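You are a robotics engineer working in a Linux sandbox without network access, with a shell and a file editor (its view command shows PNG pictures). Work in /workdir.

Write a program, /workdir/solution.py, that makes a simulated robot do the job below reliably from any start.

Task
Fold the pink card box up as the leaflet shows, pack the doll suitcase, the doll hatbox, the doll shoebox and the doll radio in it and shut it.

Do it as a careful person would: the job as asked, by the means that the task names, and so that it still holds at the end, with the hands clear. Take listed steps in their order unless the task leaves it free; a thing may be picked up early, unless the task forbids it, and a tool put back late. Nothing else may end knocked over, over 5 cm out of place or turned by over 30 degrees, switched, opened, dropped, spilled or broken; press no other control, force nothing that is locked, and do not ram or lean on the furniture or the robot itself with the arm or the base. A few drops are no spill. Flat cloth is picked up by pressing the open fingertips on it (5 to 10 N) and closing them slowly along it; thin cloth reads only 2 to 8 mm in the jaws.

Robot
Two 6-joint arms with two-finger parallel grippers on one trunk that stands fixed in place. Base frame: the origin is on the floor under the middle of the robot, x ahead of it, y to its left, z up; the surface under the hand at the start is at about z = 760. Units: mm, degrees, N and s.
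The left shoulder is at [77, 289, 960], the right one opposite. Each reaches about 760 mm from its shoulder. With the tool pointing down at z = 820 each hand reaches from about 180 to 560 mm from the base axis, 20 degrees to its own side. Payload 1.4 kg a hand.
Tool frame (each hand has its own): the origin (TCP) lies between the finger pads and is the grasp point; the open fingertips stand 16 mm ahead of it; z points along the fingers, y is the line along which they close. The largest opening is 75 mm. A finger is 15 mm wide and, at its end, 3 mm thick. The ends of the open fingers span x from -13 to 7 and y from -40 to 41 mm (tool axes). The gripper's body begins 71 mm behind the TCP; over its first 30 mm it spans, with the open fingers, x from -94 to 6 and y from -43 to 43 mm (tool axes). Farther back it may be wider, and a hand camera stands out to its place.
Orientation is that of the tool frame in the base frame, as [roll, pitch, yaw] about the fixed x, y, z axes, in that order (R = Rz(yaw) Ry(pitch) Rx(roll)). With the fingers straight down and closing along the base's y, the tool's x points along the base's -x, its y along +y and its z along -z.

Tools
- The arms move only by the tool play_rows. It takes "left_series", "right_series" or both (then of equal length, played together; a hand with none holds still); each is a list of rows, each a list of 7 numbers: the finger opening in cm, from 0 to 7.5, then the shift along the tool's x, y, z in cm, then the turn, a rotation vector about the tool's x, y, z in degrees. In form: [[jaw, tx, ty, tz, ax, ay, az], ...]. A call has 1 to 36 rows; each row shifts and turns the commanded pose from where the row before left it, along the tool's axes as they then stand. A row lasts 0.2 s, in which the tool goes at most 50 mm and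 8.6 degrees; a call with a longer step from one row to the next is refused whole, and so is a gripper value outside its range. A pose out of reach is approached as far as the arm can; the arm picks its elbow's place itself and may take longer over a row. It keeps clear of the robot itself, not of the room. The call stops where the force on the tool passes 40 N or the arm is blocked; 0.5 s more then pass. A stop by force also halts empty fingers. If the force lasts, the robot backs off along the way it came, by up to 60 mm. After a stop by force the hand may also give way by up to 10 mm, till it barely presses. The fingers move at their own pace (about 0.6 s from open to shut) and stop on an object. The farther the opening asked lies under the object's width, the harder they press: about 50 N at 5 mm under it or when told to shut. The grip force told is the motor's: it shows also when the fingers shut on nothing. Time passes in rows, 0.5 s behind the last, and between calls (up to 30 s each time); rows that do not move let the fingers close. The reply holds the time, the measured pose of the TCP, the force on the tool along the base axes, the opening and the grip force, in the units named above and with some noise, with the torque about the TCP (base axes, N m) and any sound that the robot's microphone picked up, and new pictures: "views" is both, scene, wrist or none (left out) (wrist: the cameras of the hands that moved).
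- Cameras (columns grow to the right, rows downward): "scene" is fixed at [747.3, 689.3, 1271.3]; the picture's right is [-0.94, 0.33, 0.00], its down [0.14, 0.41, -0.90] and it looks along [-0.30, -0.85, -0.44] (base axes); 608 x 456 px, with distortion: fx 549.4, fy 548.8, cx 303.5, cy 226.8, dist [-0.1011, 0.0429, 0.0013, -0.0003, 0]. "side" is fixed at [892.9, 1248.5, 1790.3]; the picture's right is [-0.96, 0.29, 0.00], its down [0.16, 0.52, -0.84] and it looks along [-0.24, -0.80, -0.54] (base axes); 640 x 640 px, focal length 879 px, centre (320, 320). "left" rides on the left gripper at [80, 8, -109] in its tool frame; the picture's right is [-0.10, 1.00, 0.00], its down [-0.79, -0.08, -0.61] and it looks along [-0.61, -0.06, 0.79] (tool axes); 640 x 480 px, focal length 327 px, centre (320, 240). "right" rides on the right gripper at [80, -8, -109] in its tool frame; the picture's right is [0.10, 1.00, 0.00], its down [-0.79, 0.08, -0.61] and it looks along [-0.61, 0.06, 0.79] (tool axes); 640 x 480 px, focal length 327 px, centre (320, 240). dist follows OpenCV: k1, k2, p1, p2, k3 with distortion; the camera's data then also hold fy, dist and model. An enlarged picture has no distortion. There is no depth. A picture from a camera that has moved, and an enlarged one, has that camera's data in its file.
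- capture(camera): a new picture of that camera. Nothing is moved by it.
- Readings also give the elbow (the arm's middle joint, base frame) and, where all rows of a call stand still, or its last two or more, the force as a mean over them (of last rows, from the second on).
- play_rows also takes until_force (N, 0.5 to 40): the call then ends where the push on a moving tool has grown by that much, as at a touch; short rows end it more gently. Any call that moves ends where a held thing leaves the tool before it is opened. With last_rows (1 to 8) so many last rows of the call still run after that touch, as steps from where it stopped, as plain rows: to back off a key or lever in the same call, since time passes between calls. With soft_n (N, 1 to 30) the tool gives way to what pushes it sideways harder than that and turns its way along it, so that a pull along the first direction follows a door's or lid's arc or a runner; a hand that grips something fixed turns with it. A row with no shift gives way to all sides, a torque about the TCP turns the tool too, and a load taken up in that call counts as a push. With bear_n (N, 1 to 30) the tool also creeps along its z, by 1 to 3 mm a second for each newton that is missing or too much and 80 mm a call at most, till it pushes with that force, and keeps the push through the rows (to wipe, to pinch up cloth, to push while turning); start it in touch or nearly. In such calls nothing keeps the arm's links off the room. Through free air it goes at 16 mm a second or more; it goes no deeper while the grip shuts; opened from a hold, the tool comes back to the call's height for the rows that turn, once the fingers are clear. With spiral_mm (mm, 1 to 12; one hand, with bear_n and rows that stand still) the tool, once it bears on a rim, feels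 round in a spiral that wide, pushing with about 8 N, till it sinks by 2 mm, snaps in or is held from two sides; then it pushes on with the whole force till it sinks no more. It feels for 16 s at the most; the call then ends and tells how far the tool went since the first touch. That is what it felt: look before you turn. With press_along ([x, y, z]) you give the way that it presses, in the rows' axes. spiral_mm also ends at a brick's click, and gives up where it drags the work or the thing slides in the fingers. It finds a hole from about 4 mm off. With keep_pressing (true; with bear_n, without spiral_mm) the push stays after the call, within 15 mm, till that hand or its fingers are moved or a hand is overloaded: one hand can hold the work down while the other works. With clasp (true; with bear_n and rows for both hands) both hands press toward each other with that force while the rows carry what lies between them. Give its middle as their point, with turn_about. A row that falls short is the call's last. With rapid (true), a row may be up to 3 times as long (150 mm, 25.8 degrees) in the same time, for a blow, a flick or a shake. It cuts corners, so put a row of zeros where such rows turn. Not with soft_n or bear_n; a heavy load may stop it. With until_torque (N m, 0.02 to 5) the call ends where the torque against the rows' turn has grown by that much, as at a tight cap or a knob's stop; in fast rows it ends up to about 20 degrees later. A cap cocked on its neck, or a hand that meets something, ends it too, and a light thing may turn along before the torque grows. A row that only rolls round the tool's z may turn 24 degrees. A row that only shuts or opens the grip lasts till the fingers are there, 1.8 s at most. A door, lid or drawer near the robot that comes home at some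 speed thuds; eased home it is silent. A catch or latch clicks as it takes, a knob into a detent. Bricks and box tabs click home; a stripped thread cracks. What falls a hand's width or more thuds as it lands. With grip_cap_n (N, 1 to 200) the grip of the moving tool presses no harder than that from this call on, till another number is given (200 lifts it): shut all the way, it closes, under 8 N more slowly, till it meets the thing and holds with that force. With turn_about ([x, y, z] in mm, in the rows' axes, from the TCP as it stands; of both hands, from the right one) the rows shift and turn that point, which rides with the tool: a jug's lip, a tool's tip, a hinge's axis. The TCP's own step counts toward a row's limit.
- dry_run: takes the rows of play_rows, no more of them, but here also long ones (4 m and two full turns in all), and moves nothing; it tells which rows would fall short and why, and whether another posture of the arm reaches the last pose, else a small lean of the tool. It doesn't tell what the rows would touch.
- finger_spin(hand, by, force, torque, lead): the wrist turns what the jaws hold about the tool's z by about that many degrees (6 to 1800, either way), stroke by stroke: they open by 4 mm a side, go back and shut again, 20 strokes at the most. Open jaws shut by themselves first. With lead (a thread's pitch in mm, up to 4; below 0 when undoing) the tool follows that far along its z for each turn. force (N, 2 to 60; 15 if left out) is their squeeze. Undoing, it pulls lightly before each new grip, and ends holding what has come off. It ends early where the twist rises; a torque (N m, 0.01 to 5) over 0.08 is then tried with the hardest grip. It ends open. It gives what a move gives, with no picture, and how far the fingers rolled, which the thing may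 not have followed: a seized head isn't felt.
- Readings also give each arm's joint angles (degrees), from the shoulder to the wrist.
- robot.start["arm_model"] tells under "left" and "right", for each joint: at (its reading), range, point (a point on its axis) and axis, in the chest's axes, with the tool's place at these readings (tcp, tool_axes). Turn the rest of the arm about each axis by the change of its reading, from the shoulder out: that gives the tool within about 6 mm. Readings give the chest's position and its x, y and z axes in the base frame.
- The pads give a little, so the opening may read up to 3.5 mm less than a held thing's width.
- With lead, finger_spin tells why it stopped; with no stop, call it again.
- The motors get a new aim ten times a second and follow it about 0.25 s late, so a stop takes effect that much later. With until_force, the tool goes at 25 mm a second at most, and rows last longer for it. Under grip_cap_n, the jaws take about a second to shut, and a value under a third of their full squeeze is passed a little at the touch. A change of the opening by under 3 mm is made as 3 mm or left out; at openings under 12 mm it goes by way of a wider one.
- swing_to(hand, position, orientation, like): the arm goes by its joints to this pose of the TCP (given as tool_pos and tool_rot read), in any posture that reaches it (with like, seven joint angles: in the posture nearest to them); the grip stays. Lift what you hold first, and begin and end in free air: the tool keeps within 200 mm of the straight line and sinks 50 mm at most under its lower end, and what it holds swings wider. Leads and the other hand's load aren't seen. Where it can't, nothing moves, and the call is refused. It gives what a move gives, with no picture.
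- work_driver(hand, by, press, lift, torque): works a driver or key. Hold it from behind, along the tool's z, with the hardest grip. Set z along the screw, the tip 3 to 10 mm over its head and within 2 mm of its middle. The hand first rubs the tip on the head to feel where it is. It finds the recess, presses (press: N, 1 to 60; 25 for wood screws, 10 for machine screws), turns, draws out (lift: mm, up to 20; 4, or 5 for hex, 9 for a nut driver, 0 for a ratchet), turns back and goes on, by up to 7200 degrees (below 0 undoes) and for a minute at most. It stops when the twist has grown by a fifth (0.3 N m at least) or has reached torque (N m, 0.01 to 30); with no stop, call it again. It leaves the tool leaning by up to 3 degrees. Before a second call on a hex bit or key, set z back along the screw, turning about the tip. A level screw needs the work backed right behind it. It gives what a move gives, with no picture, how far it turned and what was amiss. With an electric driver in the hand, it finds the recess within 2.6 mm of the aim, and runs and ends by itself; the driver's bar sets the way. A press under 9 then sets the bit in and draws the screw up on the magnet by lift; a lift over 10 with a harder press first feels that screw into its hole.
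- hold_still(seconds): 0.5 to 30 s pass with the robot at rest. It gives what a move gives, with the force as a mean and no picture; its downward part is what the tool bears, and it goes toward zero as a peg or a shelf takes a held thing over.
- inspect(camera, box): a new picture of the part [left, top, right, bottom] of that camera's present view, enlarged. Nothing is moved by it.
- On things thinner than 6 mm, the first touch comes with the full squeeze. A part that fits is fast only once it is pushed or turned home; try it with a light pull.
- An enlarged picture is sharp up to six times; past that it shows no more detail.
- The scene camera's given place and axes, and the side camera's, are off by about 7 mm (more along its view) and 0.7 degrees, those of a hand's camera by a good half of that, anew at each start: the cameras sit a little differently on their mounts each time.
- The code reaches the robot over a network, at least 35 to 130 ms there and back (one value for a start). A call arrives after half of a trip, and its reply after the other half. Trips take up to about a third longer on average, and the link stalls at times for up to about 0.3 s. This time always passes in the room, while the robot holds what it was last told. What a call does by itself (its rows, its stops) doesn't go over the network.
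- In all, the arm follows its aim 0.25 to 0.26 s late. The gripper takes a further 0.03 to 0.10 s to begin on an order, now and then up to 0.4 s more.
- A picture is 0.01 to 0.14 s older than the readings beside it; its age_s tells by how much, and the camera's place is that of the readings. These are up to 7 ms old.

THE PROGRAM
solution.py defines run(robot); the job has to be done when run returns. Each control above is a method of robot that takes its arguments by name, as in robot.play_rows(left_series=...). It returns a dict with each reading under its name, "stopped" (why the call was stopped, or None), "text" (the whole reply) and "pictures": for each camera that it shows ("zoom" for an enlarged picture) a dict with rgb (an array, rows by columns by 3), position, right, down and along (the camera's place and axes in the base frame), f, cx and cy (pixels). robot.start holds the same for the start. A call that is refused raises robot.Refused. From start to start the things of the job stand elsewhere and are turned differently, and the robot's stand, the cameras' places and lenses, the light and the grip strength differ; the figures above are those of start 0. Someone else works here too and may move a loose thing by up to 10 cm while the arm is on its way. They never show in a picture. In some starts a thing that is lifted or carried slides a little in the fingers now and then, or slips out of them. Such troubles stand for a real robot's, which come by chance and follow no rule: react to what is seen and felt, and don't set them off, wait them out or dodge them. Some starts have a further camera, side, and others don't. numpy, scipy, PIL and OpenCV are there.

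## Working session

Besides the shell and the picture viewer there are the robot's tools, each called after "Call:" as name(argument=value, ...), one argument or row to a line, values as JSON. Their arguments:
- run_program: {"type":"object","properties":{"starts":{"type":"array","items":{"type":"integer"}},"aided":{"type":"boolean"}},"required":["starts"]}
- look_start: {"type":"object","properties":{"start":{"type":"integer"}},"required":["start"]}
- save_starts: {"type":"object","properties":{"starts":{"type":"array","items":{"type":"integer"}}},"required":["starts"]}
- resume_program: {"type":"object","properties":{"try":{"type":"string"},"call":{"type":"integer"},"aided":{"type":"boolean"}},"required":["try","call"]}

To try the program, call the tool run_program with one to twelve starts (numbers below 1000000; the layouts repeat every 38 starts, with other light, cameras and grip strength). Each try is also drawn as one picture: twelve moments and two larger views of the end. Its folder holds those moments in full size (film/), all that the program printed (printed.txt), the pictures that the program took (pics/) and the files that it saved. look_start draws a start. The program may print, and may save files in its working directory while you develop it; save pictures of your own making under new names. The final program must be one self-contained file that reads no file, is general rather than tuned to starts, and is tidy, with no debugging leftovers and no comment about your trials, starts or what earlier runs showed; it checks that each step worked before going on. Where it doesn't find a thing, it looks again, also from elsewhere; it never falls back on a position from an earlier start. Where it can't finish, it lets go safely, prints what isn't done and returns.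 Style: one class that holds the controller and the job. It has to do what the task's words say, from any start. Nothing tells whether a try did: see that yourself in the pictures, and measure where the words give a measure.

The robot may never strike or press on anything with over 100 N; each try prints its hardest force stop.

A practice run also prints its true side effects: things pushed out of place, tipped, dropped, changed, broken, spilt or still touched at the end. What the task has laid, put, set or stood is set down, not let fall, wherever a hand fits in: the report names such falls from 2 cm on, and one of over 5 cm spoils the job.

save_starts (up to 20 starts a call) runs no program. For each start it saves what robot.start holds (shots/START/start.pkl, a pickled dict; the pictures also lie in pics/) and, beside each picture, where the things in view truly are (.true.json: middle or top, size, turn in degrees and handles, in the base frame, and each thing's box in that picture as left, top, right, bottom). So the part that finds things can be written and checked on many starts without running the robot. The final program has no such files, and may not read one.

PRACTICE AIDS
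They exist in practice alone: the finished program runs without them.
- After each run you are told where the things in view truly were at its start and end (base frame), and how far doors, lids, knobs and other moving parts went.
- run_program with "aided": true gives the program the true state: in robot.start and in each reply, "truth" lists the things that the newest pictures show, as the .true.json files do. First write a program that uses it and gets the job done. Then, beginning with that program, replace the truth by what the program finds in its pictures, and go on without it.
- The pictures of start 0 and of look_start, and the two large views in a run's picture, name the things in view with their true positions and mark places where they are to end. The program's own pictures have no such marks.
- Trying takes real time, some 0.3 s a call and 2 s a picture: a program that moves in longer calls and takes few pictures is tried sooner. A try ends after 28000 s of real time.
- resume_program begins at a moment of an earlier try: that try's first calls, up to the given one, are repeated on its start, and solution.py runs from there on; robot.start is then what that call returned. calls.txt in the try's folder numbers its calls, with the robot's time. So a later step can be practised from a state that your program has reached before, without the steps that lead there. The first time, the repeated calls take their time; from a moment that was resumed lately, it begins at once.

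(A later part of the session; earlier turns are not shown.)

```bash
cd /workdir/src; sed -n 638,1100p c_job.py
```

```text
    # ------------------------------------------------------------ packing

    def item_frame(self, name):
        """An item's axes and the middle of its foot, in the box frame."""
        (axes, origin), pose = self.box_frame(), self.items[name]
        return about(Z, pose[2] - self.x[2]), (np.r_[pose[:2], TABLE + pose[3]] - origin) @ axes

    def put(self, name, foot, yaw):
        """Takes it that an item stands at a pose of the box frame."""
        self.items[name] = np.r_[in_room(self.x[None, BOX], foot[None])[0, 0, :2], yaw + self.x[2], foot[2]]

    def packed(self, name):
        axes, foot = self.item_frame(name)
        points = (item_outline(name) @ axes.T + foot)[:, :2]
        return abs(np.clip(points, *STOWAGE + [[0, 0], [0, 4]]) - points).max() < 5

    def picks(self, name, count=4000):
        """Moves in which a hand takes an item from where it lies. Their grips are tool poses in the item's frame."""
        (axes, foot), size, moves = self.item_frame(name), ITEMS[name][0], []
        for yaw, width in ((0, size[1]), (90, size[0])):
            yaws = self.random.uniform(0, 360, count) if name == 'hatbox' else yaw + self.random.choice([0., 180.], count)
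            pitches, rolls = self.random.uniform(-45, 45, count), self.random.uniform(-11, 11, count) * self.random.random(count)
            tools = about(Z, yaws) @ about(Y, pitches) @ about(X, rolls) @ DOWN
            heights = 3.5 + abs(sin(rolls)) * (width / 2 + 12) - apply(tools, foremost(tools, -Z))[:, 2]
            grips, jaws = apply(tools, [1, 0, -9]) * [1, 1, 0] + np.outer(heights, Z), np.minimum(width + np.array([30, 30, 20, 10, 2]), 75)
            moves.append(SimpleNamespace(
                places=np.stack([grips + 35 * (Z - tools[..., 2])] + 4 * [grips], 1) @ axes.T + foot, axes=(axes @ tools)[:, None],
                jaws=jaws, shapes=[self.shape()] * 5, touch=(), skip=(name, 'low things'), grip=grips, tool=tools,
                merit=-.08 * abs(pitches) - .2 * abs(rolls) - max(width - 50, 0) / 3, width=width))
        return moves

    def lays(self, name, feet, yaws, merit, touch, count=1500):
        """Moves that set an item down at one of some poses of the box frame, in a grip that can take it up."""
        moves = []
        for pick, hand in product(self.picks(name), SIDE):
            numbers, _, merits = self.options(hand, pick, 60)
            if len(numbers) > 2 and len(feet):
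                which, pose = self.random.integers(len(numbers), size=count), self.random.integers(len(feet), size=count)
                grips, tools, turns = pick.grip[numbers[which]], pick.tool[numbers[which]], about(Z, yaws[pose])
                places = (apply(turns, grips) + feet[pose])[:, None] + [68 * Z, 0 * Z]
                moves.append(varied(pick, places=places, axes=(turns @ tools)[:, None], jaws=[pick.width + 12] * 2, hands=[hand],
                                    merit=merits[which] + merit[pose], grip=grips, tool=tools, foot=feet[pose], yaw=yaws[pose],
                                    wide=pick.jaws[0], item=name, touch=touch))
        return moves

    def rake_moves(self, name, count=30000):
        """Moves in which the shut fingers press on the nearest loose item and draw it nearer, within the place where the
        items lay. It goes lengthwise if it can, and is pressed behind its middle, so that it doesn't tip over."""
        pose, axes, tools = self.items[name], self.box_frame()[0], self.leans(66, count)
        if any(AFAR[cells(self.items[other][:2])] < AFAR[cells(pose[:2])] and not self.packed(other) for other in self.items):
            return []
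        ways = np.c_[self.home + self.random.uniform(-40, 40, (300, 2)) - pose[:2], np.zeros(300)]
        merit = 3 * abs(unit(ways) @ about(Z, pose[2]))[:, 0] - .02 * np.linalg.norm(ways, axis=1) - \
            .1 * np.maximum(AFAR[cells(pose[:2] + ways[:, :2])], 660)
        way, tips, behind = ways[merit.argmax()] @ axes, foremost(tools, -Z), self.random.uniform(0, 10, count)
        tops = self.item_frame(name)[1] + ITEMS[name][0][2] * Z - np.outer(behind, unit(way))
        places = (tops - apply(tools, tips))[:, None] + np.outer([0, 0, 1, 1], way) + np.outer([30, 0, 0, 30], Z)
        return [SimpleNamespace(places=places, axes=tools[:, None], tip=tips, jaws=[0] * 4, shapes=[self.shape()] * 4, touch=(), skip=(name,),
                                merit=behind - .1 * acos(-tools[:, 2, 2]), item=name, way=axes @ way, anywhere=True)]

    def rake(self, moves):
        """Draws an item nearer."""
        hand, move = self.arrange(moves)
        name, pose = move.item, self.items[move.item]
        self.spot(name, hand)
        places = move.places + np.r_[self.items[name][:2] - pose[:2], 0] @ self.box_frame()[0]
        if np.linalg.norm(places[0] - move.places[0]) > 15:
            raise Moved(f'the {name} has moved')
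        places[1:3] += self.lead(hand, [places[1] + 9 * Z], [0 * Z], move.tip) * [1, 1, .5]
        self.follow(hand, places[[1, 1, 2]], forces=np.outer([0, 1, 2], unit(places[2] - places[1])) - np.outer([2, 5, 5], Z), tip=move.tip)
        self.follow(hand, [self.stay(hand), places[3]], tip=move.tip, step=6)
        self.items[name] = self.items[name] + np.r_[.8 * move.way, 0]
        self.spot(name, hand)

    def pack_moves(self, name, count=6000):
        """Moves that set an item down in a free corner of the box or, failing that, on one that is packed."""
        packed = [other for other in self.items if other != name and self.packed(other)]
        feet = np.c_[self.random.uniform(*STOWAGE + [[15], [-15]], (count, 2)), np.full(count, 3.5)]
        for k, other in enumerate(packed):
            feet[k:60:len(packed)] = self.item_frame(other)[1] + (ITEMS[other][0][2] + 1) * Z
        yaws = 90 * self.random.integers(4, size=count) + self.random.normal(0, 12 if name != 'hatbox' else 45, count)
        points, stacked = item_outline(name) @ about(Z, -yaws) + feet[:, None], feet[:, 2] > 10
        walls = np.minimum(points[..., :2] - STOWAGE[0], STOWAGE[1] - points[..., :2]).min(1)
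        others = np.min([self.item_gap(other, in_room(self.x[None, BOX], points)[0]).min(1) for other in self.items if other != name], 0)
        good = (walls.min(1) > 0) & (others > np.where(stacked, 0, 5)) & (feet[:, 2] < 28)
        merit = .3 * np.minimum(others, 14) - (.4 - .1 * len(packed)) * abs(walls - 8).sum(1) + .3 * np.minimum(walls, 8).sum(1) - 14 * stacked
        return self.lays(name, feet[good], yaws[good], merit[good], packed) or self.rake_moves(name)

    def spot(self, name, hand):
        """Looks for an item near where it should be, till two looks agree, and then everywhere."""
        for _ in range(4):
            picture, pose = self.shoot(hand), self.items[name]
            self.study(picture)
            views = [self.view(picture)]
            if not any(self.fit_item(name, views, pose, reach) for reach in (45, 130)):
                self.seek(name)
                raise Moved(f'the {name} was not in its place')
            if np.linalg.norm((self.items[name] - pose)[:2]) < 9:
                break

    def seek(self, name):
        pictures = []
        for count in (2, 4, 6):
            pictures += self.survey(count)
            if self.find_items([name], pictures):
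                return
        raise GivenUp(f"the {name} isn't to be seen")

    def carry(self, moves):
        """Takes an item up and sets it down elsewhere."""
        hand, move, q, _ = self.choose(moves)
        name, pose = move.item, self.items[move.item]

        def pick():
            axes, foot = self.item_frame(name)
            return np.array([move.grip + 35 * (Z - move.tool[:, 2]), move.grip]) @ axes.T + foot, axes @ move.tool

        def holding():
            return abs(self.opening(hand) - move.width) < 9

        def set_down(places, axes):
            self.follow(hand, places[0], axes, step=6)
            places = places + self.lead(hand, places[:1], [0 * Z], TIP) * [1, 1, 0]
            self.follow(hand, places[1], step=6)
            self.clamp(hand, move.jaws[1])
            self.follow(hand, places[0], step=8)

        self.unpin()
        places, axes = pick()
        self.bring({hand: (self.joints(hand, places[0], axes)[0], move.wide), OTHER[hand]: (PARK, 75)})
        for _ in range(2):
            self.spot(name, hand)
            if (abs(self.items[name] - pose)[:3] > [20, 20, 15]).any():
                raise Moved(f'the {name} has moved')
            places, axes = pick()
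            self.follow(hand, places[0], axes, step=6)
        offset = self.lead(hand, [.35 * places[0] + .65 * places[1]], [0 * Z], TIP)
        self.lead(hand, places[1:], [0 * Z], TIP, offset=offset)
        if self.tool(hand)[0][2] < places[1, 2] + 6:
            self.clamp(hand, 0, 14)
        if not holding():
            self.clamp(hand, min(self.opening(hand) + 8, 75))
            self.follow(hand, places[0], step=8)
            self.spot(name, hand)
            raise Trouble(f'the fingers missed the {name}')
        try:
            self.follow(hand, [places[1] + 20 * Z, places[0]], step=7)
            self.bring({hand: (q[0], 0)}, margin=20)
            self.confirm()
            set_down(move.places, move.axes[0])
        except Trouble:
            if holding():
                places, axes = pick()
                self.bring({hand: (self.joints(hand, places[0], axes)[0], 0)}, margin=20)
                set_down(places, axes)
            else:
                self.fallen.add(name)
                self.withdraw()
                self.seek(name)
            raise
        self.fallen.discard(name)
        self.put(name, move.foot, move.yaw)
        self.spot(name, hand)

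    # ------------------------------------------------------------ making room

    def wall_grips(self, shapes):
        """Moves in which a hand takes the box by a wall that stands, and goes with it through these shapes."""
        return [self.grip(name, shapes, 65) for name in ('sideL', 'sideR', 'front') if self.angle(name) > 70]

    def within_reach(self, poses, moves, count=90):
        """For each hand and pose of the box, roughly how many variants of these moves it can do."""
        found, turns = {hand: np.zeros(len(poses)) for hand in SIDE}, about(Z, poses[:, 2])
        for move in moves:
            keep, axes = self.random.permutation(len(move.merit))[:8 * count], np.broadcast_to(move.axes, move.places.shape + (3,))
            keys = np.unique(np.linspace(1, len(move.jaws) - 1, 4).round().astype(int))
            for k in keys:
                balls = hand_balls(round(move.jaws[k]))
                centres = move.places[keep, k, None] + balls[:, :3] @ np.swapaxes(axes[keep, k], 1, 2)
                gaps = self.card_gaps(centres, balls[:, 3] + LOOSE[:len(balls)], move.shapes[k], move.skip)
                keep = keep[np.min([gap + 4.5 * (name in move.touch) for name, gap in gaps.items()], 0) > 1.5]
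            places, axes = move.places[keep[:count]], axes[keep[:count]]
            for hand, part in product(getattr(move, 'hands', SIDE), np.array_split(np.arange(len(poses)), len(poses) // 500 + 1)):
                pose, number = part.repeat(len(places)), np.tile(np.arange(len(places)), len(part))
                for k in keys:
                    place, tool = apply(turns[pose], places[number, k]) + np.c_[poses[pose, :2], 0 * pose + TABLE], turns[pose] @ axes[number, k]
                    good = inverse(hand, place, tool)[1] > 9
                    for *centre, radius in BULK:
                        good[good] = self.field[cells(place[good] + tool[good] @ centre)] > radius
                    pose, number = pose[good], number[good]
                found[hand] += np.bincount(pose, np.exp(.25 * move.merit[keep[number]]), len(poses))
        return found

    def chances(self, poses, moves):
        """For each pose of the box, a rough chance that the arms can do one of these moves."""
        def chance(*moves, count=90):
            return {hand: found / (found + 1.5) for hand, found in self.within_reach(poses, moves, count).items()}

        def with_help(move):
            helps = [chance(*self.holds(move), count=50)] + [chance(move.sequel) for _ in range(hasattr(move, 'sequel'))]
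            both = [able * np.prod([other[OTHER[hand]] for other in helps], 0) for hand, able in chance(move).items()]
            return np.max(both, 0) * self.card_clear(poses, move)

        if not moves or hasattr(moves[0], 'anywhere'):
            return np.ones(len(poses))
        return np.max([with_help(move) for move in moves] if hasattr(moves[0], 'region') else list(chance(*moves).values()), 0)

    def overlap(self, poses):
        """For each pose of the box, how widely and deeply its lowest card reaches over the things around and their margins."""
        points, depths = card_points(self.shape()), inside(self.heights > 0)
        return at_poses(lambda places: depths[cells(places[..., :2])].sum(1), poses, points[points[:, 2] < 14]) / 40

    def ways(self, stride, tilt):
        """A lattice of poses of the box, with so many mm between them, and what it costs to slide it to each."""
        points, lifted = card_points(self.shape()), card_points(tilted(self.shape(), tilt))
        middle = (points.max(0) + points.min(0)) / 2 * [1, 1, 0]
        steps = np.stack(np.meshgrid(*[np.arange(-16, 17) * stride] * 2, np.arange(0, 360, stride / 1.8), indexing='ij'), -1)
        poses = (self.x[BOX] + steps).reshape(-1, 3)
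        poses[:, :2] += (about(Z, self.x[2]) @ middle - about(Z, poses[:, 2]) @ middle)[:, :2]
        origin = np.ravel_multi_index((16, 16, 0), steps.shape[:3])
        room, near = np.full(len(poses), -1.), np.arange(len(poses))
        hits = (self.room_gaps(in_room(self.x[None, BOX], lifted)) == 0).sum()
        for every in (23, 5, 1):
            near = near[at_poses(lambda places: (self.field[cells(places)] == 0).sum(1), poses[near], lifted[::every]) <= hits]
        room[near] = at_poses(lambda places: (gaps := self.room_gaps(places)).min(1) - (gaps == 0).sum(1), poses[near], lifted)
        near = near[room[near] >= -hits]
        feet = in_room(poses[near], np.c_[PANELS['base'][3] * .8, np.zeros(4)])
        room[near] = np.minimum(room[near], self.table[cells(feet[..., :2])].min(1))
        grips = sum(self.within_reach(poses[near], self.wall_grips([]), 40).values())
        toll = np.full(len(poses), np.inf)
        toll[near] = (np.maximum(22 - room[near], 0) / 5) ** 3 + 12 / (grips + .01) + self.overlap(poses[near])
        toll, cost = toll.reshape(steps.shape[:3]), np.full(steps.shape[:3], np.inf)
        cost.flat[origin], strides = 0, np.linalg.norm(np.indices((3, 3, 3)) - 1, axis=0)
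        for _ in range(45):
            cost = np.minimum(cost, ndimage.grey_erosion(cost, structure=-strides, mode='wrap') + toll)
        return poses, cost

    def make_room(self, groups):
        """Slides the box to a pose in which a step of the first group can be done, and as many later steps as may be.
        Tilted on its front edge, its lid clears low things. Where room is short, the margins around these are trimmed."""
        self.unpin()
        tilt = 7 * (self.angle('front') > 70)
        for stride, trim, breadth in ((18., 0, 3000), (18., 0, 12000), (9., 0, 12000), (8., 4, 12000), (5., 4, 12000), (5., 5, 12000), (10., 6, 12000)):
            self.field = distance_field(self.heights * ((self.heights > 12) | (inside(self.heights > 0) > CELL * trim)))
            poses, cost = self.ways(stride, tilt)
            node = self.best_place(groups, poses, cost, stride, breadth)
            if node is not None:
                return self.slide(poses[self.way_back(cost, node)], tilt)
        raise Trouble('the box has no place where the arms reach it')

    def best_place(self, groups, poses, cost, stride, breadth):
        """The pose of a lattice in which the most steps can be done in a row, if there is one."""
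        near = np.nonzero((cost.ravel() < 900) & (cost.ravel() > 0))[0]
        room = at_poses(lambda places: np.minimum(self.room_gaps(places), self.table[cells(places[..., :2])] + 15).min(1),
                        poses[near], card_points(self.shape()))
        merit = np.minimum(room, 30) / 15 - cost.flat[near] / 60 - self.overlap(poses[near])
        chance, job = np.minimum(room / 8, 1), self.supposing()
        for group in groups:
            keep = np.argsort(-merit - 6 * chance)[:breadth if group is groups[0] else 1200]
            near, merit, chance = near[keep], merit[keep], chance[keep]
            if chance.max(initial=0) < .05:
                break
            for rank, row in enumerate(-np.sort([-job.chances(poses[near], step.moves(job)) for step in group], 0)):
                chance = chance * row
                merit = merit + chance + (np.log(chance + 1e-9) if group is groups[0] and rank == 0 else 0)
            job = job.supposing(**{name: angle for step in group for name, angle in step.after.items()})
        best = 0, None
        for count in range(min(round(200 / stride), len(near))):
            node = near[merit.argmax()]
            best = max(best, (self.supposing(poses[node]).steps_in_reach(groups), node), key=lambda pair: pair[0])
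            if best[0] >= (1 if count > 8 else sum(map(len, groups)) if (chance > .3).any() else len(groups[0])):
                break
            merit -= 3 * np.exp(-(((poses[near] - poses[node]) / stride / [2.2, 2.2, .8]) ** 2).sum(1))
        return best[1]

    def steps_in_reach(self, groups):
        """How many steps can be done in a row where the box stands."""
        job, count = self, 0
        for group in groups:
            able = [job.can(step) for step in group]
            count += sum(able)
            if not all(able):
                break
            job = job.supposing(**{name: angle for step in group for name, angle in step.after.items()})
        return count

    def can(self, step):
        try:
            return bool(self.choose(step.moves(self)))
        except OutOfReach:
            return False

    @staticmethod
    def way_back(cost, node):
        """The lattice's poses on the cheapest way to one of them."""
        way, moves = [node], np.indices((3, 3, 3)).reshape(3, -1) - 1
        while cost.flat[way[0]] > 0:
            around = np.ravel_multi_index(np.array(np.unravel_index(way[0], cost.shape))[:, None] + moves, cost.shape, mode='wrap')
            way.insert(0, around[np.where(around == way[0], np.inf, cost.flat[around] + np.linalg.norm(moves, axis=0)).argmin()])
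        return way[1:]

    def shift_box(self, pose):
        """Takes it that the box has come to a pose, with the items in it."""
        frames = {name: self.item_frame(name) for name in self.items if self.packed(name)}
        self.x[BOX] = pose
        for name, (axes, foot) in frames.items():
            self.put(name, foot, atan2(axes[1, 0], axes[0, 0]))

    def slide(self, poses, tilt):
        """Slides the box through poses on the table, as far as one grip goes at a time. In a tight corner the hand may use up its margins."""
        while len(poses):
            (axes, origin), frames = self.box_frame(), self.shape()
            steps = [(np.eye(3), 0 * Z)] + [(axes.T @ new, (place - origin) @ axes) for new, place in map(self.box_frame, poses)]

            def grips(count):
                shapes = [(step, tilted(frames, tilt)) for step in steps[:count + 1]] + [(steps[count], frames)]
                return self.wall_grips([(swing @ turns, shifts @ swing.T + shift) for (swing, shift), (turns, shifts) in shapes])

            reached = [np.cumprod(self.joints(hand, move.places[:500], move.axes[:500])[1] > 9, 1).sum(1) - 3
                       for move in grips(len(poses)) for hand in SIDE]
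            for touch, count in product(((), (*NAMES, 'room')), range(np.clip(np.sort(np.ravel(reached))[-15], 1, len(poses)), 0, -1)):
                with suppress(OutOfReach):
                    hand, move = self.arrange([varied(move, touch=touch) for move in grips(min(count, 3) if touch else count)])
                    break
            else:
                raise Trouble('no hand can slide the box on')
            count = self.haul(hand, move, steps, tilt)
            self.shift_box([self.x[BOX], *poses][count])
            self.let_go(hand)
            self.doubt(BOX, [8, 8, 3])
            self.look()
            if not count:
                raise Moved('the box has slipped in the fingers')
            poses = poses[count:]

    def haul(self, hand, move, steps, tilt):
        """Takes the box by a wall and goes some steps with it. It is set down early where the hand's pictures show that
        it has slipped, as its lid may then drag. Gives the number of steps that it went."""
        self.follow(hand, move.places[1], move.axes[1], step=7)
        lag = self.lead(hand, move.places[1:2], [0 * Z], TIP).clip(-6, 12)
        self.clamp(hand, 0)
        view = self.view(self.shoot(hand))
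        for keys in np.split(np.arange(2, len(move.places) - 1), range(1, len(move.places) - 3, 3)):
            self.follow(hand, move.places[keys] + lag, move.axes[keys], step=8)
            before, view.image = view.image, self.shoot(hand)['image']
            self.trace('likeness', tilt, round(likeness(before, view.image, view.free & (view.card > 0)), 2))
            if tilt and likeness(before, view.image, view.free & (view.card > 0)) < .7:
                break
        lag = self.lead(hand, move.places[keys[-1:]], [0 * Z], TIP, offset=lag)
        swing, shift = steps[keys[-1] - 2]
        self.follow(hand, swing @ move.places[1] + shift + lag * [1, 1, .5], swing @ move.axes[1])
        return keys[-1] - 2

    # ------------------------------------------------------------ the job

    def steps(self):
        """The job, in groups of steps. The steps of a group may be taken in any order, unless one needs another."""
        def task(name, done, moves, action, needs=None, **after):
            return SimpleNamespace(name=name, done=done, moves=moves, action=action, needs=needs, after=after, tries=0, passed=False)

        def fold(name, least, rest, moves, action, title='', **more):
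            def done():
                slack = 3 if name.startswith('wing') and not title and self.angle('back') < 12 else least / 4
                step.passed = self.angle(name) >= least - slack * step.passed
                return step.passed or any(map(self.packed, self.items))

            step = task(name + title, done, lambda job: moves(job, step.tries), action, name + ' ajar' if not title else None, **{name: rest}, **more)
            return step

        def ajar(name):
            return fold(name, 4.5, 10, lambda job, tries: job.ajar_moves(name, tries), self.set_ajar, ' ajar')

        def pack(name):
            return task(name, lambda: self.packed(name) and name not in self.fallen, lambda job: job.pack_moves(name),
                        lambda moves, _: (self.rake if moves and hasattr(moves[0], 'way') else self.carry)(moves))

        sides = [fold(name, 76, 90, lambda job, _, name=name: [job.edge_stroke(name, 176, 32)], self.fold_flat) for name in ('sideL', 'sideR')]
        ears = [fold(name, 78, 90, lambda job, _, name=name: [job.ear_move(name)], self.fold_ear) for name in ('rearL', 'rearR', 'earL', 'earR')]
        roll = task('front wall', lambda: self.clicks > 1 and self.angle('front') > 75, lambda job: [job.tab_move() if job.angle('front') > 80 else job.roll_move()],
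                    self.roll_front, 'front ajar', front=90, top=81, inner=99)
        wings = [fold(name, 86, 95, lambda job, _, name=name: [job.edge_stroke(name, 176, 15, 8)], self.fold_flat) for name in ('wingL', 'wingR')]
        flap = fold('flap', 42, 55, lambda job, tries: [job.edge_stroke('flap', min(108 + 8 * tries, 156))], self.fold_flat)
        back = task('back wall', lambda: self.angle('back') > (12 if self.angle('lid') < 42 else 73), lambda job: job.back_moves(),
                    self.break_back, back=28, lid=2)
        lid = task('lid', lambda: self.angle('back') + self.angle('lid') > 175,
                   lambda job: [job.press_move() if job.angle('back') + job.angle('lid') > 165 else job.lid_move()],
                   lambda moves, tries: (self.shut_lid if hasattr(moves[0], 'sequel') else self.press_lid)(moves, tries), back=90, lid=90)
        return [sides + [ajar('sideL'), ajar('sideR')], ears, [ajar('front'), roll],
                wings + [flap, ajar('wingL'), ajar('wingR'), ajar('flap')], [back], [pack(name) for name in ITEMS], [lid]]

    def advance(self, groups):
        """Takes a step of the first group, or moves the box so that one can be taken."""
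        for step in 3 * sorted(groups[0], key=lambda step: step.tries):
            if step.tries == 12:
                raise GivenUp(f'the {step.name} did not come right')
            with suppress(OutOfReach):
                self.trace('STEP', step.name)
                self.unsure = list(step.after)
                step.action(step.moves(self), step.tries)
                step.tries += 1
                if step.done():
                    self.failed = {hand: [] for hand in SIDE}
                return
        self.unsure = []
        self.make_room(groups)

    def withdraw(self):
        """Lets go and lifts the hands off the work."""
        hold, self.hold = self.hold, None
        for hand in sorted(SIDE, key=lambda hand: bool(hold) and hand == hold.hand):
            if self.tool(hand)[0][2] < 90 or self.clearance(hand, self.reading(hand), self.opening(hand), skip=('arm',)) < 3:
                with suppress(Stopped):
                    self.follow(hand, self.stay(hand))
                    place, axes = self.tool(hand)
                    if self.opening(hand) > 2:
                        self.clamp(hand, min(self.opening(hand) + 18, 75))
                    self.follow(hand, [place + 12 * (Z - axes[:, 2]), place + 60 * Z - 25 * axes[:, 2]], step=7)

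    def work(self):
        """Takes the steps until all are done. One that has come undone is taken again."""
        def to_do():
            left = [[step for step in group if not step.done()] for group in groups]
            names = [step.name for group in left for step in group]
            return [part for group in left for later in (False, True) if (part := [step for step in group if (step.needs in names) == later])]

        groups, troubles, upset = [], 0, False
        try:
            self.look_around()
            groups = self.steps()
            for _ in range(120):
                try:
                    if upset:
                        self.withdraw()
                        self.look(**{name: self.angle(name) for name in self.unsure})
                        upset = False
                    if not to_do():
                        break
                    self.advance(to_do())
                except Trouble as trouble:
                    print(trouble)
                    troubles, upset = troubles + (.3 if isinstance(trouble, Moved) else 1), True
                    if troubles > 16:
                        raise GivenUp('too much goes wrong') from trouble
        except (GivenUp, Trouble) as trouble:
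            print(trouble)
            self.withdraw()
        with suppress(Trouble):
            self.unpin()
            self.bring({hand: (PARK, 75) for hand in SIDE})
        left = [step.name for group in to_do() for step in group] if groups else ['everything']
        print('not done: ' + ', '.join(left) if left else 'the box is folded, packed and shut')
```

```bash
cd /workdir/src; grep -n "packed" a_geom.py b_core.py d_dev.py; cat b_core.py
```

```text
b_core.py:446:        """Distance of points of the base frame from the things around and the items that are still to be packed."""
b_core.py:447:        loose = [self.item_gap(name, points).clip(0) for name in self.items if not self.packed(name)]
b_core.py:866:        fast = (*seated, *('rearL', 'rearR', 'wingL', 'wingR', 'flap') * any(map(self.packed, self.items)))


# The estimate: the box's x, y and yaw; its creases; for each arm the joint offsets, the camera's mount and the
# foot's place; each fixed camera's error; and the play of the joints in the newest picture.
BOX, CREASES = np.arange(3), np.arange(3, 18)
ARM = {'left': np.arange(18, 35), 'right': np.arange(35, 52)}
FIXED = {'scene': np.arange(52, 58), 'side': np.arange(58, 64)}
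PLAY = np.arange(64, 70)
PARK = np.array([-10, -22, 92, 75, 90, 0.])
PLAY_SPREAD = np.array([.12, .06, .06, .1, .1, .1])


class GivenUp(Exception):
    """The job can't be finished."""


class Trouble(Exception):
    """A step can't be done."""


class OutOfReach(Trouble):
    """A step can't be done where the box stands."""


class Stopped(Trouble):
    """A move was stopped on its way."""


class Moved(Trouble):
    """A thing isn't where a step was planned for."""


class BoxJob:
    def __init__(self, robot):
        self.robot, self.reply = robot, robot.start
        self.random = np.random.default_rng(0)
        self.x = np.zeros(70)
        spread = np.r_[15, 15, 2, [.2] * 15, ([2] * 6 + [4, 4, 9] + [.5] * 3 + [5, 5, 3, .2, .2]) * 2,
                       [7, 7, 12, .7, .7, .7] * 2, PLAY_SPREAD]
        self.P = np.diag(spread ** 2)
        self.aim = {hand: forward(hand, self.reading(hand)) for hand in SIDE}
        self.goal = {hand: self.reading(hand) for hand in SIDE}
        self.jaw = {hand: 75.0 for hand in SIDE}
        self.drag = {hand: np.array([.25, .55, .5, .38, .38, .35]) for hand in SIDE}
        self.force = {hand: np.zeros(3) for hand in SIDE}
        self.failed, self.unsure, self.bent = {hand: [] for hand in SIDE}, [], set()
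        self.field, self.table, self.hold = distance_field(np.where(AFAR > 310, 300, 0)), None, None
        self.items, self.white, self.fixed, self.fallen, self.clicks = {}, {}, {}, set(), 0

    # ------------------------------------------------------------ where things are

    def reading(self, hand):
        return np.array(self.reply[hand + '_joint angles'], float)[[0, 1, 3, 4, 5, 6]]

    def opening(self, hand):
        return float(self.reply[hand + '_grip_width'])

    def angle(self, name):
        return self.x[CREASES[NUMBER[name]]]

    def angles(self, **changes):
        angles = self.x[CREASES]
        for name, angle in changes.items():
            angles[NUMBER[name]] = angle
        return angles

    def shape(self, anchor='base', **changes):
        """The panels' frames after these changes of the creases, if one panel stays where it is."""
        (turns, shifts), (old_turns, old_shifts) = panel_frames(self.angles(**changes)), panel_frames(self.angles())
        k = NUMBER[anchor]
        back = old_turns[k] @ turns[k].T
        return back @ turns, (shifts - shifts[k]) @ back.T + old_shifts[k]

    def supposing(self, pose=None, **creases):
        """A stand-in for planning, in which the box has another pose or shape."""
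        job = copy(self)
        job.x, job.P, job.items, job.hold = self.x.copy(), self.P.copy(), dict(self.items), None
        job.x[CREASES] = self.angles(**creases)
        job.shift_box(self.x[BOX] if pose is None else pose)
        return job

    def box_frame(self, x=None):
        x = self.x if x is None else x
        return about(Z, x[2]), np.array([x[0], x[1], TABLE])

    def arm_frame(self, hand, x=None):
        """Turn and shift from the frame in which an arm's joints are reckoned to the box frame."""
        x = self.x if x is None else x
        axes, origin = self.box_frame(x)
        error = x[ARM[hand]]
        tilt = turn([*error[15:], 0])
        return axes.T @ tilt, axes.T @ (arm_foot(hand) - tilt @ arm_foot(hand) + error[12:15] - origin)

    def tool(self, hand, q=None, x=None):
        """The tool's true place and axes in the box frame, at these joint readings."""
        x = self.x if x is None else x
        axes, shift = self.arm_frame(hand, x)
        place, tool = forward(hand, (self.reading(hand) if q is None else q) + x[ARM[hand][:6]])
        return place @ axes.T + shift, axes @ tool

    def point(self, hand, tip):
        """Where a point of the tool is, in the box frame."""
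        place, axes = self.tool(hand)
        return place + axes @ tip

    def joints(self, hand, place, tool):
        """The joint readings that put the tool at poses of the box frame, and the room left in reach."""
        axes, shift = self.arm_frame(hand)
        q, room = inverse(hand, (place - shift) @ axes, axes.T @ tool)
        q = q - self.x[ARM[hand][:6]]
        return q, np.minimum(room, joint_room(q))

    def mount(self, hand, x):
        axes, place = MOUNT[hand]
        return axes @ turn(x[ARM[hand][9:12]]), place + axes @ x[ARM[hand][6:9]]

    def camera(self, picture, x):
        """A picture's camera in the box frame."""
        name = picture['name']
        if name in SIDE:
            place, tool = self.tool(name, picture['joints'][name] + x[PLAY], x)
            axes, offset = self.mount(name, x)
            return tool @ axes, place + tool @ offset
        (axes, place), (box, origin) = picture['told'], self.box_frame(x)
        return box.T @ axes @ turn(x[FIXED[name][3:]]), box.T @ (place + axes @ x[FIXED[name][:3]] - origin)

    def arm_balls(self, hand, q, opening):
        """Centres (box frame) and radii of the balls that outline an arm."""
        axes, shift = self.arm_frame(hand)
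        place, tool, points, directions = chain(hand, q + self.x[ARM[hand][:6]])
        balls, (links, radii) = hand_balls(round(opening)), link_balls(points, directions, SIDE[hand])
        centres = np.concatenate([place[..., None, :] + balls[:, :3] @ np.swapaxes(tool, -1, -2), links], -2)
        return centres @ axes.T + shift, np.r_[balls[:, 3], radii]

    # ------------------------------------------------------------ seeing

    def shoot(self, name, box=None):
        if box is None:
            return self.develop(name, self.robot.capture(camera=name)['pictures'][name])
        return self.develop(name, self.robot.inspect(camera=name, box=[int(v) for v in box])['pictures']['zoom'])

    def develop(self, name, picture):
        image = cv2.GaussianBlur(picture['rgb'].astype(np.float32), (0, 0), .6)
        if name not in self.white:
            self.white[name] = white_of(image)
        return dict(picture, name=name, image=np.float32(image / self.white[name]), told=told_camera(picture),
                    joints={hand: self.reading(hand) for hand in SIDE},
                    openings={hand: self.opening(hand) for hand in SIDE})

    def arm_mask(self, picture, x):
        """The pixels that the arms may cover."""
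        axes, eye = self.camera(picture, x)
        mask = np.zeros(picture['rgb'].shape[:2], np.uint8)
        for hand in SIDE:
            q, opening = picture['joints'][hand], picture['openings'][hand]
            place, tool = self.tool(hand, q, x)
            own = hand == picture['name']
            for side in (1, -1):
                seen = (finger_points(side, opening) @ tool.T + place - eye) @ axes
                for piece in np.concatenate([seen[:-1], seen[1:]], 1):
                    if piece[:, 2].min() > 10:
                        cv2.fillConvexPoly(mask, cv2.convexHull(np.int32(project(picture, piece))), 1)
            centres, radii = self.arm_balls(hand, q, opening)
            for centre, radius in zip((centres - eye) @ axes, radii):
                if radius > 0 and centre[2] > 2 * radius and not (own and radius > 15):
                    cv2.circle(mask, np.int32(project(picture, centre)).tolist(),
                               int(1.3 * radius * picture['f'] / centre[2]), 1, -1)
        return cv2.dilate(mask, np.ones((9, 9), np.uint8))

    def view(self, picture):
        """A picture with its camera in the base frame, the pixels that the arms leave free and those of the card."""
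        (axes, eye), (box, origin) = self.camera(picture, self.x), self.box_frame()
        view = SimpleNamespace(picture=picture, image=picture['image'], axes=box @ axes, eye=origin + box @ eye,
                               free=self.arm_mask(picture, self.x) == 0)
        return varied(view, card=grown(silhouette(view, card_points(self.shape()) @ box.T + origin, CARD[:, 0]), 3))

    def card_cover(self, views, pose, angles):
        return cover(views, in_room(np.array([pose]), card_points(panel_frames(angles)))[0], CARD[:, 0])

    def find_box(self, pictures):
        """Finds the box anywhere on the table. Gives its likeliest pose, the likeliest that is turned the other
        way round, and the area of card that bears them out."""
        views = [self.view(picture) for picture in pictures]
        masks = [card_colour(view.image) for view in views]
        votes = ndimage.gaussian_filter(matches(views, masks) ** 2, 12)
        spot, angles = GROUND[np.unravel_index(votes.argmax(), votes.shape)], self.angles()
        views = [weighed(view, 2 * mask - 1, spot, 4) for view, mask in zip(views, masks)]
        starts = [np.r_[(spot - about(Z, yaw) @ card_points(self.shape()).mean(0))[:2], yaw] for yaw in range(0, 360, 30)]
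        fits = [climb(lambda pose: self.card_cover(views, pose, angles), start, [24, 24, 12], 1) for start in starts]
        fits = sorted((climb(lambda pose: self.card_cover(views, pose, angles), pose, [6, 6, 3], 2) for _, pose in fits),
                      key=lambda fit: -fit[0])
        area, best = fits[0]
        return [best] + [pose for _, pose in fits if cos(pose[2] - best[2]) < 0][:1], area

    def settle(self, poses, pictures):
        """Studies pictures with the box near each of some poses in turn, and keeps the estimate that fits them best,
        if it fits several of each hand's."""
        trials = []
        for job in map(self.supposing, poses):
            job.forget(BOX, [15, 15, 2])
            order = sorted(pictures, key=lambda picture: (picture['name'] in FIXED, job.card_shown(picture)), reverse=True)
            scores = [job.study(picture, 3) for picture in order]
            scores = [score or job.study(picture, 3) for score, picture in zip(scores, order)]
            trials.append((sum(scores), job, [picture['name'] for score, picture in zip(scores, order) if score > 60]))
        self.trace('settle', [(round(a), j.x[BOX], ''.join(n[0] for n in names)) for a, j, names in trials])
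        _, job, fitted = max(trials, key=lambda trial: trial[0])
        if min(map(fitted.count, SIDE)) < 3:
            return False
        self.x, self.P = job.x, job.P
        return True

    def find_items(self, names, pictures):
        """Finds items by their colours and sizes, and tells whether all are there. Things that lie together are preferred."""
        views, scores = [self.view(picture) for picture in pictures], {}
        for name in names:
            votes = matches(views, [grown(tint(view.image, ITEMS[name][1], view.card), 3, -3) > 0 for view in views])
            scores[name] = ndimage.gaussian_filter(votes, 2) - 2 * ndimage.gaussian_filter(votes, 9)
        company = sum(grown(score.clip(0), 28) for score in scores.values())
        company *= self.table is None or self.field[..., 5] > 0
        spots = {name: GROUND[np.unravel_index((score * company).argmax(), score.shape)] for name, score in scores.items()}
        return all([self.fit_item(name, views, np.r_[spot[:2], 0, 4]) for name, spot in spots.items()])

    def screened(self, view, place):
        """The pixels of a view that show panels nearer than a place of the base frame."""
        (turns, shifts), (axes, origin) = self.shape(), self.box_frame()
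        sides = ((((np.array([view.eye, place]) - origin) @ axes)[:, None] - shifts) * turns[:, :, 2]).sum(-1)
        nearer = (sides.prod(0) < 0)[CARD[:, 0].astype(int)]
        return silhouette(view, in_room(self.x[None, BOX], card_points((turns, shifts))[nearer])[0], CARD[nearer, 0])

    def fit_item(self, name, views, pose, reach=45):
        """Fits an item to its colour and to the edges of its top near a pose, and tells whether it is there."""
        middle, shown = np.r_[pose[:2], TABLE + pose[3] + 9], []
        around = middle + reach * np.array([[cos(a), sin(a), z] for a in range(0, 360, 30) for z in (-.3, .3)])
        for view in views:
            strength = grown(tint(view.image, ITEMS[name][1], view.card) * silhouette(view, around, 0 * around[:, 0]), -1, 1)
            coloured = strength > .55 * grown(strength, -1).max()
            blobs = cv2.findContours(np.uint8(grown(coloured, 6)), cv2.RETR_EXTERNAL, cv2.CHAIN_APPROX_SIMPLE)[0]
            if blobs:
                coloured &= cv2.fillPoly(0 * np.uint8(coloured), [max(blobs, key=cv2.contourArea)], 1) > 0
                filled = cv2.fillConvexPoly(0 * np.uint8(coloured), cv2.convexHull(np.int32(np.argwhere(coloured)[:, ::-1])), 1)
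                view = varied(view, free=view.free & ~self.screened(view, middle))
                light = np.log(view.image + 25)
                edges = np.minimum(np.linalg.norm(grown(light, 1) - grown(light, -1), axis=2), .2) * view.free
                edges = cv2.GaussianBlur(edges, (0, 0), view.picture['f'] / np.linalg.norm(view.eye - middle))
                shown.append(varied(weighed(view, 1.4 * filled - .4, middle, 1), edges=edges))
        if max((view.weights.clip(0).sum() for view in shown), default=0) < 400:
            return False

        def score(place):
            points = item_points(name, np.r_[place, pose[3]])
            return cover(shown, points, 0 * points[:, 0]) - 3 * np.linalg.norm(place[:2] - pose[:2]) - 150 * abs(sin(place[2] - pose[2])) + \
                sum(5000 * sample(view.edges, project(view.picture, (points[None, 1::2] - view.eye) @ view.axes)).mean() for view in shown)

        start = max((np.r_[pose[:2] + step, 0] for step in product(np.arange(25 - reach, reach - 24, 10), repeat=2)), key=score)
        _, place = max((climb(score, start + yaw * Z, [8, 8, 16], 3) for yaw in pose[2] + np.arange(-45, 91, 45)), key=lambda fit: fit[0])
        self.items[name] = np.r_[place[:2], pose[2] + (name != 'hatbox') * ((place[2] - pose[2] + 90) % 180 - 90), pose[3]]
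        return True

    def find_wires(self, pictures):
        """The cells of the ground where many of some enlarged pictures show a thin bright line on an even ground."""
        count = np.zeros((*GROUND.shape[:2], 2))
        for view in map(self.view, pictures):
            light, free = np.log(cv2.GaussianBlur(view.image.mean(2), (0, 0), .7) + 25), view.free & (grown(view.card, 4) == 0)
            ridges, ground = cv2.GaussianBlur(light - grown(light, -3, 3), (0, 0), 1), grown(light, -3, 6, -3)
< truncated lines 268-654 >
...       axes = self.leans(70, count)
        places = self.random.uniform(low, high, (count, 3))
        q, room = self.joints(hand, places, axes)
        eyes, axes = places + axes @ MOUNT[hand][1], axes @ MOUNT[hand][0]
        good = (room > 7) & (axes[:, 2, 2] < -sin(steep)) & (q[:, 1] > -40)
        return q[good], axes[good], eyes[good]

    @staticmethod
    def in_sight(axes, eyes, points):
        """For each of a hand camera's poses, which points lie in the part of its picture that the hand leaves free."""
        x, y, z = np.moveaxis((points - eyes[:, None]) @ axes, -1, 0)
        return (abs(x) < .9 * z) & (y > -.68 * z) & (y < .12 * z)

    def outlooks(self, count):
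        """Takes each hand to places high above the table, and then out of the fixed cameras' way. Names the camera
        that is ready each time."""
        ground = np.array([(x, y, z) for x in range(-450, 451, 50) for y in range(-300, 451, 50) for z in (0, 150)], float)
        worth = np.exp(-(ground[:, :2] ** 2).sum(1) / 450 ** 2) * (in_room(self.x[None, BOX], ground)[0, :, 0] > 150)
        for hand in ('right', 'left'):
            self.bring({OTHER[hand]: (PARK, 75)})
            q, axes, eyes = (part[:800] for part in self.lookouts(hand, (-450, -450, 335), (450, 450, 390), 45))
            sight = self.in_sight(axes, eyes, ground) * (self.clearance(hand, q, 75) > 12)[:, None]
            fresh = np.minimum(.2 + 2 * self.in_sight(axes, eyes, card_points(self.shape())).mean(1), 1)
            for _ in range(min(count, len(q))):
                best = (sight @ worth * fresh * np.exp(-np.linalg.norm(q - self.reading(hand), axis=1) / 250)).argmax()
                worth *= 1 - .25 * sight[best]
                fresh *= 1 - np.exp(-((eyes - eyes[best]) ** 2).sum(1) / 90 ** 2)
                self.bring({hand: (q[best], 75)})
                yield hand
        self.bring({'left': (PARK, 75)})
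        yield from self.fixed

    def survey(self, count):
        return [self.shoot(name) for name in self.outlooks(count)]

    def tiles(self, name):
        """Enlarged pictures of what a camera sees of the table around the box."""
        view = self.view(self.shoot(name))
        size, near = np.array(view.free.shape[::-1]) // (3 if name in SIDE else 4), np.linalg.norm(GROUND[..., :2] - self.x[:2], axis=-1) < 400
        near &= (lookup(view, view.free, GROUND) > .99) & (GROUND[..., 0] > BEAM[1, 0])
        corners, counts = np.unique(project(view.picture, (GROUND[near] - view.eye) @ view.axes) // size * size, axis=0, return_counts=True)
        return (self.shoot(name, [*corner, *corner + size]) for corner in corners[counts > 150])

    def calibrate(self, hand, count=4):
        """Looks at the blank from several sides and from near by, so that the estimate learns the arm's errors."""
        q, axes, eyes = self.lookouts(hand, (-170, -140, 70), (170, 140, 150), 35)
        q = q[self.in_sight(axes, eyes, card_points(self.shape())[::5]).mean(1) > .45][:200]
        q = q[self.clearance(hand, q, 75) > 30]
        apart = np.full(len(q), 1e3) - np.linalg.norm(q - self.reading(hand), axis=1)
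        for _ in range(min(count, len(q))):
            best = apart.argmax()
            apart = np.minimum(apart, np.linalg.norm((q - q[best]) * [2, 1.5, 1, 1, 1.5, .6], axis=1))
            self.bring({hand: (q[best], 75)}, margin=25)
            self.trace('calibrated', hand, round(self.study(self.shoot(hand), 2)))

    def look_around(self):
        """Finds the blank, the items and what stands around them, and learns the errors of arms and cameras."""
        first = [self.develop(name, picture) for name, picture in self.reply['pictures'].items()]
        self.fixed = {picture['name']: picture for picture in first if picture['name'] in FIXED}
        self.x[BOX] = self.find_box(first)[0][0]
        for hand in SIDE:
            self.travel(hand, [np.r_[self.reading(hand)[0], PARK[1:]]], 75)
        for count in (7, 9):
            pictures = self.survey(count)
            poses, area = self.find_box(pictures)
            if area < 1e5:
                continue
            for hand in SIDE:
                self.study_fingers(hand, pictures)
            if self.settle(poses, pictures) and self.find_items(ITEMS, pictures):
                break
        else:
            raise GivenUp("the blank or an item isn't to be seen")
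        self.home = np.mean([pose[:2] for pose in self.items.values()], 0)
        self.map_room(pictures, self.find_wires(tile for name in self.outlooks(3) for tile in self.tiles(name)))
        for hand in SIDE:
            self.calibrate(hand)
            self.bring({hand: (PARK, 75)})

    def card_shown(self, picture):
        marks = self.edge_marks(picture, self.x, 10, self.arm_mask(picture, self.x))
        return len(marks['sought']) if marks else 0

    def close_up(self, name):
        """An enlarged picture of the box from a fixed camera."""
        picture = self.fixed[name]
        axes, eye = self.camera(picture, self.x)
        pixels, size = project(picture, (card_points(self.shape()) - eye) @ axes), np.array(picture['rgb'].shape[1::-1])
        half = np.minimum(max((np.ptp(pixels, axis=0) / 2 + 35) / [4, 3]) * np.array([4, 3]), size / 2)
        middle = np.clip((pixels.min(0) + pixels.max(0)) / 2, half, size - half)
        return self.shoot(name, [*middle - half, *middle + half])

    def edge_view(self, picture):
        """A view with the card's edges, and the pixels that show neither card nor an item. Glare tells nothing."""
        view = self.view(picture)
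        distance = np.percentile(np.linalg.norm(card_points(self.shape()) - self.camera(picture, self.x)[1], axis=1), 15)
        slack = round(np.clip((3 if picture['name'] in SIDE else 1.6) * picture['f'] / distance, 1, 12))
        card = card_colour(view.image)
        glare = (picture['rgb'][..., 0] > 238) & ~card
        view.free &= grown(glare, 3, -3 - slack) == 0
        for name, pose in self.items.items():
            view.free &= card | (grown(silhouette(view, item_points(name, pose), np.zeros(48)), 3) == 0)
        return varied(weighed(view, 2 * card - 1 + glare, self.box_frame()[1], 4), edges=card_edges(view.image, slack), slack=slack,
                      bare=(view.free & ~glare) * (1 - grown(card, 3 * slack, -2 * slack)))

    def locate(self, views, panels):
        """Takes the pose near the old one at which the views bear out some panels best, and tells how well they do."""
        angles = self.angles()
        poses = np.array([self.x[BOX], climb(lambda pose: self.card_cover(views, pose, angles), self.x[BOX], [16, 16, 8], 3)[1]])
        for spread in (4, 2):
            poses = np.r_[poses, poses.repeat(6 * spread, 0) + self.random.normal(size=(12 * spread, 3)) * [spread, spread, spread / 3]]
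            scores, counts = support(views, poses, np.tile(angles, (len(poses), 1)), panels)
            best = (scores + (8 + .03 * counts[0]) * (np.arange(len(poses)) == 0)).argmax()
            poses = poses[[0, scores.argmax()]]
        if best:
            self.shift_box(poses[1])
            self.doubt(BOX, [4, 4, 1.5])
        return scores[best] / (counts[best] + 20)

    def scan(self, views, names, inertia):
        """Takes the angles of some creases that the views bear out best, if that is by more than the inertia.
        Tells by how much they beat quite different ones."""
        creases, unexplained = [NUMBER[name] for name in names], []
        panels, (least, most), old = CARRIED[:, creases].any(1), SWINGS[creases].T, self.angles()
        reach = np.where([name in ('back', 'lid') for name in names], 30, 360)
        least = np.maximum(least, old[creases] - reach)
        most = np.minimum(np.where([name in self.bent for name in names], most, 30), old[creases] + reach)
        for view in views:
            _, at, _, _, seen = edge_pixels(view.picture, *self.camera(view.picture, self.x), self.shape(), EDGES, view.free)
            taken, at = np.zeros(view.free.shape), at[seen & ~panels[EDGES[:, 0].astype(int)]].astype(int)
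            taken[at[:, 1], at[:, 0]] = 1
            unexplained.append(varied(view, free=view.free & (grown(taken, view.slack + 2) == 0)))
        tried, scores = np.zeros((0, len(NAMES))), np.zeros(0)
        for spread in (0, 7, 3) if len(names) > 1 else (0,):
            if spread:
                angles = tried[np.argsort(-scores)[:20]].repeat(15, 0)
                angles[:, creases] = np.clip(angles[:, creases] + self.random.normal(0, spread, (300, len(names))), least, most)
            else:
                shares = np.array(list(product(np.linspace(0, 1, (60, 24, 10)[len(names) - 1]), repeat=len(names))))
                angles = np.tile(old, (len(shares) + 1, 1))
                angles[1:, creases] = least + shares * (most - least)
            tried = np.r_[tried, angles]
            scores = np.r_[scores, support(unexplained, np.tile(self.x[BOX], (len(angles), 1)), angles, panels)[0]]
        best = (scores + inertia * np.exp(-((tried - old) ** 2).sum(1) / 12 ** 2) + (np.arange(len(tried)) == 0)).argmax()
        if best:
            self.forget(CREASES[creases], 4)
        self.x[CREASES] = tried[best]
        return scores[best] - scores[abs(tried - tried[best]).max(1) > 20].max(initial=-99)

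    def update(self, pictures, names, others):
        """Fits the box's pose and the named creases to pictures, and other creases that clearly differ. Tells how
        well the pictures bear out the whole, and which creases are in doubt or come as a surprise."""
        views, creases, old = [self.edge_view(picture) for picture in pictures], [NUMBER[name] for name in names], self.angles()
        self.doubt(BOX, [1, 1, .4])
        self.doubt(CREASES[[NUMBER[name] for name in others]], 1)
        self.forget(CREASES[creases], 4)
        self.locate(views, ~CARRIED[:, creases].any(1))
        if len(names) > 1:
            self.scan(views, names, 2)
        margins = {name: self.scan(views, [name], 2 if {*names} & {*carriers(name)} else 7) for name in NAMES if name in (*names, *others)}
        quality = self.locate(views, CARRIED[:, 0] | True)
        for picture in pictures:
            self.study(picture)
        doubtful = [name for name, k in zip(names, CREASES[creases]) if margins[name] < 5 or self.P[k, k] > 2 ** 2]
        return quality, doubtful or [name for name in others if name not in names and abs(self.angles() - old)[NUMBER[name]] > 20][:2]

    def idle_hands(self):
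        """The hands that press on nothing."""
        return [hand for hand in SIDE if np.linalg.norm(self.force[hand]) < 3]

    def snapshots(self):
        """Pictures from the fixed cameras and the idle hands."""
        return [self.close_up(name) for name in self.fixed] + [self.shoot(hand) for hand in self.idle_hands()]

    def vantage(self, names, pictures):
        """A picture from a new place, where a free hand sees best how some creases stand."""
        panels = CARRIED[:, [NUMBER[name] for name in names]].any(1)
        rows, best = EDGES[panels[EDGES[:, 0].astype(int)]], (0,)
        points = card_points(self.shape())[panels[CARD[:, 0].astype(int)]]
        points = points[::len(points) // 8 + 1]
        for picture in {picture['name']: picture for picture in pictures if picture['name'] in SIDE}.values():
            hand, other = picture['name'], OTHER[picture['name']]
            q, axes, eyes = self.lookouts(hand, points.mean(0) + [-200, -200, 90], points.mean(0) + [200, 200, 220], 30)
            centres, radii = self.arm_balls(other, self.reading(other), self.opening(other))
            rays = unit(points - eyes[:, None])[:, :, None]
            hidden = (np.linalg.norm(np.cross(centres[radii > 0] - eyes[:, None, None], rays), axis=-1) < radii[radii > 0] + 10).any(-1)
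            merit = (self.in_sight(axes, eyes, points) & ~hidden).mean(1) ** 2 * np.exp(-np.linalg.norm(q - self.reading(hand), axis=1) / 200)
            for old in pictures:
                merit *= 1 - np.exp(-((eyes - self.camera(old, self.x)[1]) ** 2).sum(1) / 80 ** 2)
            keep = np.argsort(-merit)[:100]
            keep = keep[self.clearance(hand, q[keep], self.jaw[hand]) > 25]
            (_, at, _, across, seen), (_, moved, *_) = (
                edge_pixels(picture, axes[keep], eyes[keep], self.shape(**{name: self.angle(name) + step for name in names}), rows,
                            np.ones(picture['rgb'].shape[:2], bool)) for step in (0, 1))
            merit = merit[keep] * (seen * np.minimum(abs(((moved - at) * across).sum(-1)), 1.2)).sum(1)
            if merit.max(initial=0) > best[0]:
                best = merit.max(), hand, q[keep[merit.argmax()]]
        if not best[0]:
            self.unpin()
            return self.survey(1) if len(self.idle_hands()) == 2 else []
        self.bring({best[1]: (best[2], self.jaw[best[1]])})
        return [self.shoot(best[1])]

    def guess_lid(self, pictures):
        """Takes the lid to stand as the card's outline in pictures suggests."""
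        views, flap = [self.edge_view(picture) for picture in pictures], self.angle('flap') if self.angle('flap') < 75 else 55
        states = [self.angles(back=back, lid=lid, flap=88 if lid > 75 else flap)
                  for back, lid in ((0, 0), (30, 2), (45, 20), (50, 42), (68, 55), (88, 62), (88, 78), (88, 93))]
        self.x[CREASES] = max(states, key=lambda angles: climb(lambda pose: self.card_cover(views, pose, angles), self.x[BOX], [6, 6, 3], 0)[0])

    def look(self, **expected):
        """Brings the estimate up to date, after a step that should have left some creases at these angles. Where
        the pictures leave a doubt, more are taken from elsewhere."""
        seated = SEATED if self.clicks > 1 else {}
        self.x[CREASES] = self.angles(**{**expected, **seated})
        fast = (*seated, *('rearL', 'rearR', 'wingL', 'wingR', 'flap') * any(map(self.packed, self.items)))
        names, others = [name for name in expected if name not in fast], [name for name in NAMES[1:] if name not in fast]
        pictures, before, quality = self.snapshots(), self.supposing(), 1
        for count, least in enumerate((.2, .1, 0, 0)):
            self.x, self.P, self.items = before.x.copy(), before.P.copy(), dict(before.items)
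            if count > 1 and quality < 0:
                self.shift_box(max(self.find_box(pictures)[0], key=lambda pose: (count == 2) * cos(pose[2] - self.x[2])))
                self.forget(BOX, [6, 6, 2])
            if 'lid' in names:
                self.guess_lid(pictures)
            quality, doubtful = self.update(pictures, names, others)
            if quality > least and (not doubtful or count > 1):
                return
            if quality > least:
                pictures += self.vantage(doubtful, pictures)
            elif count < 3:
                self.unpin()
                pictures += self.survey(1 + count)
        raise Trouble("the box isn't to be made out")
```

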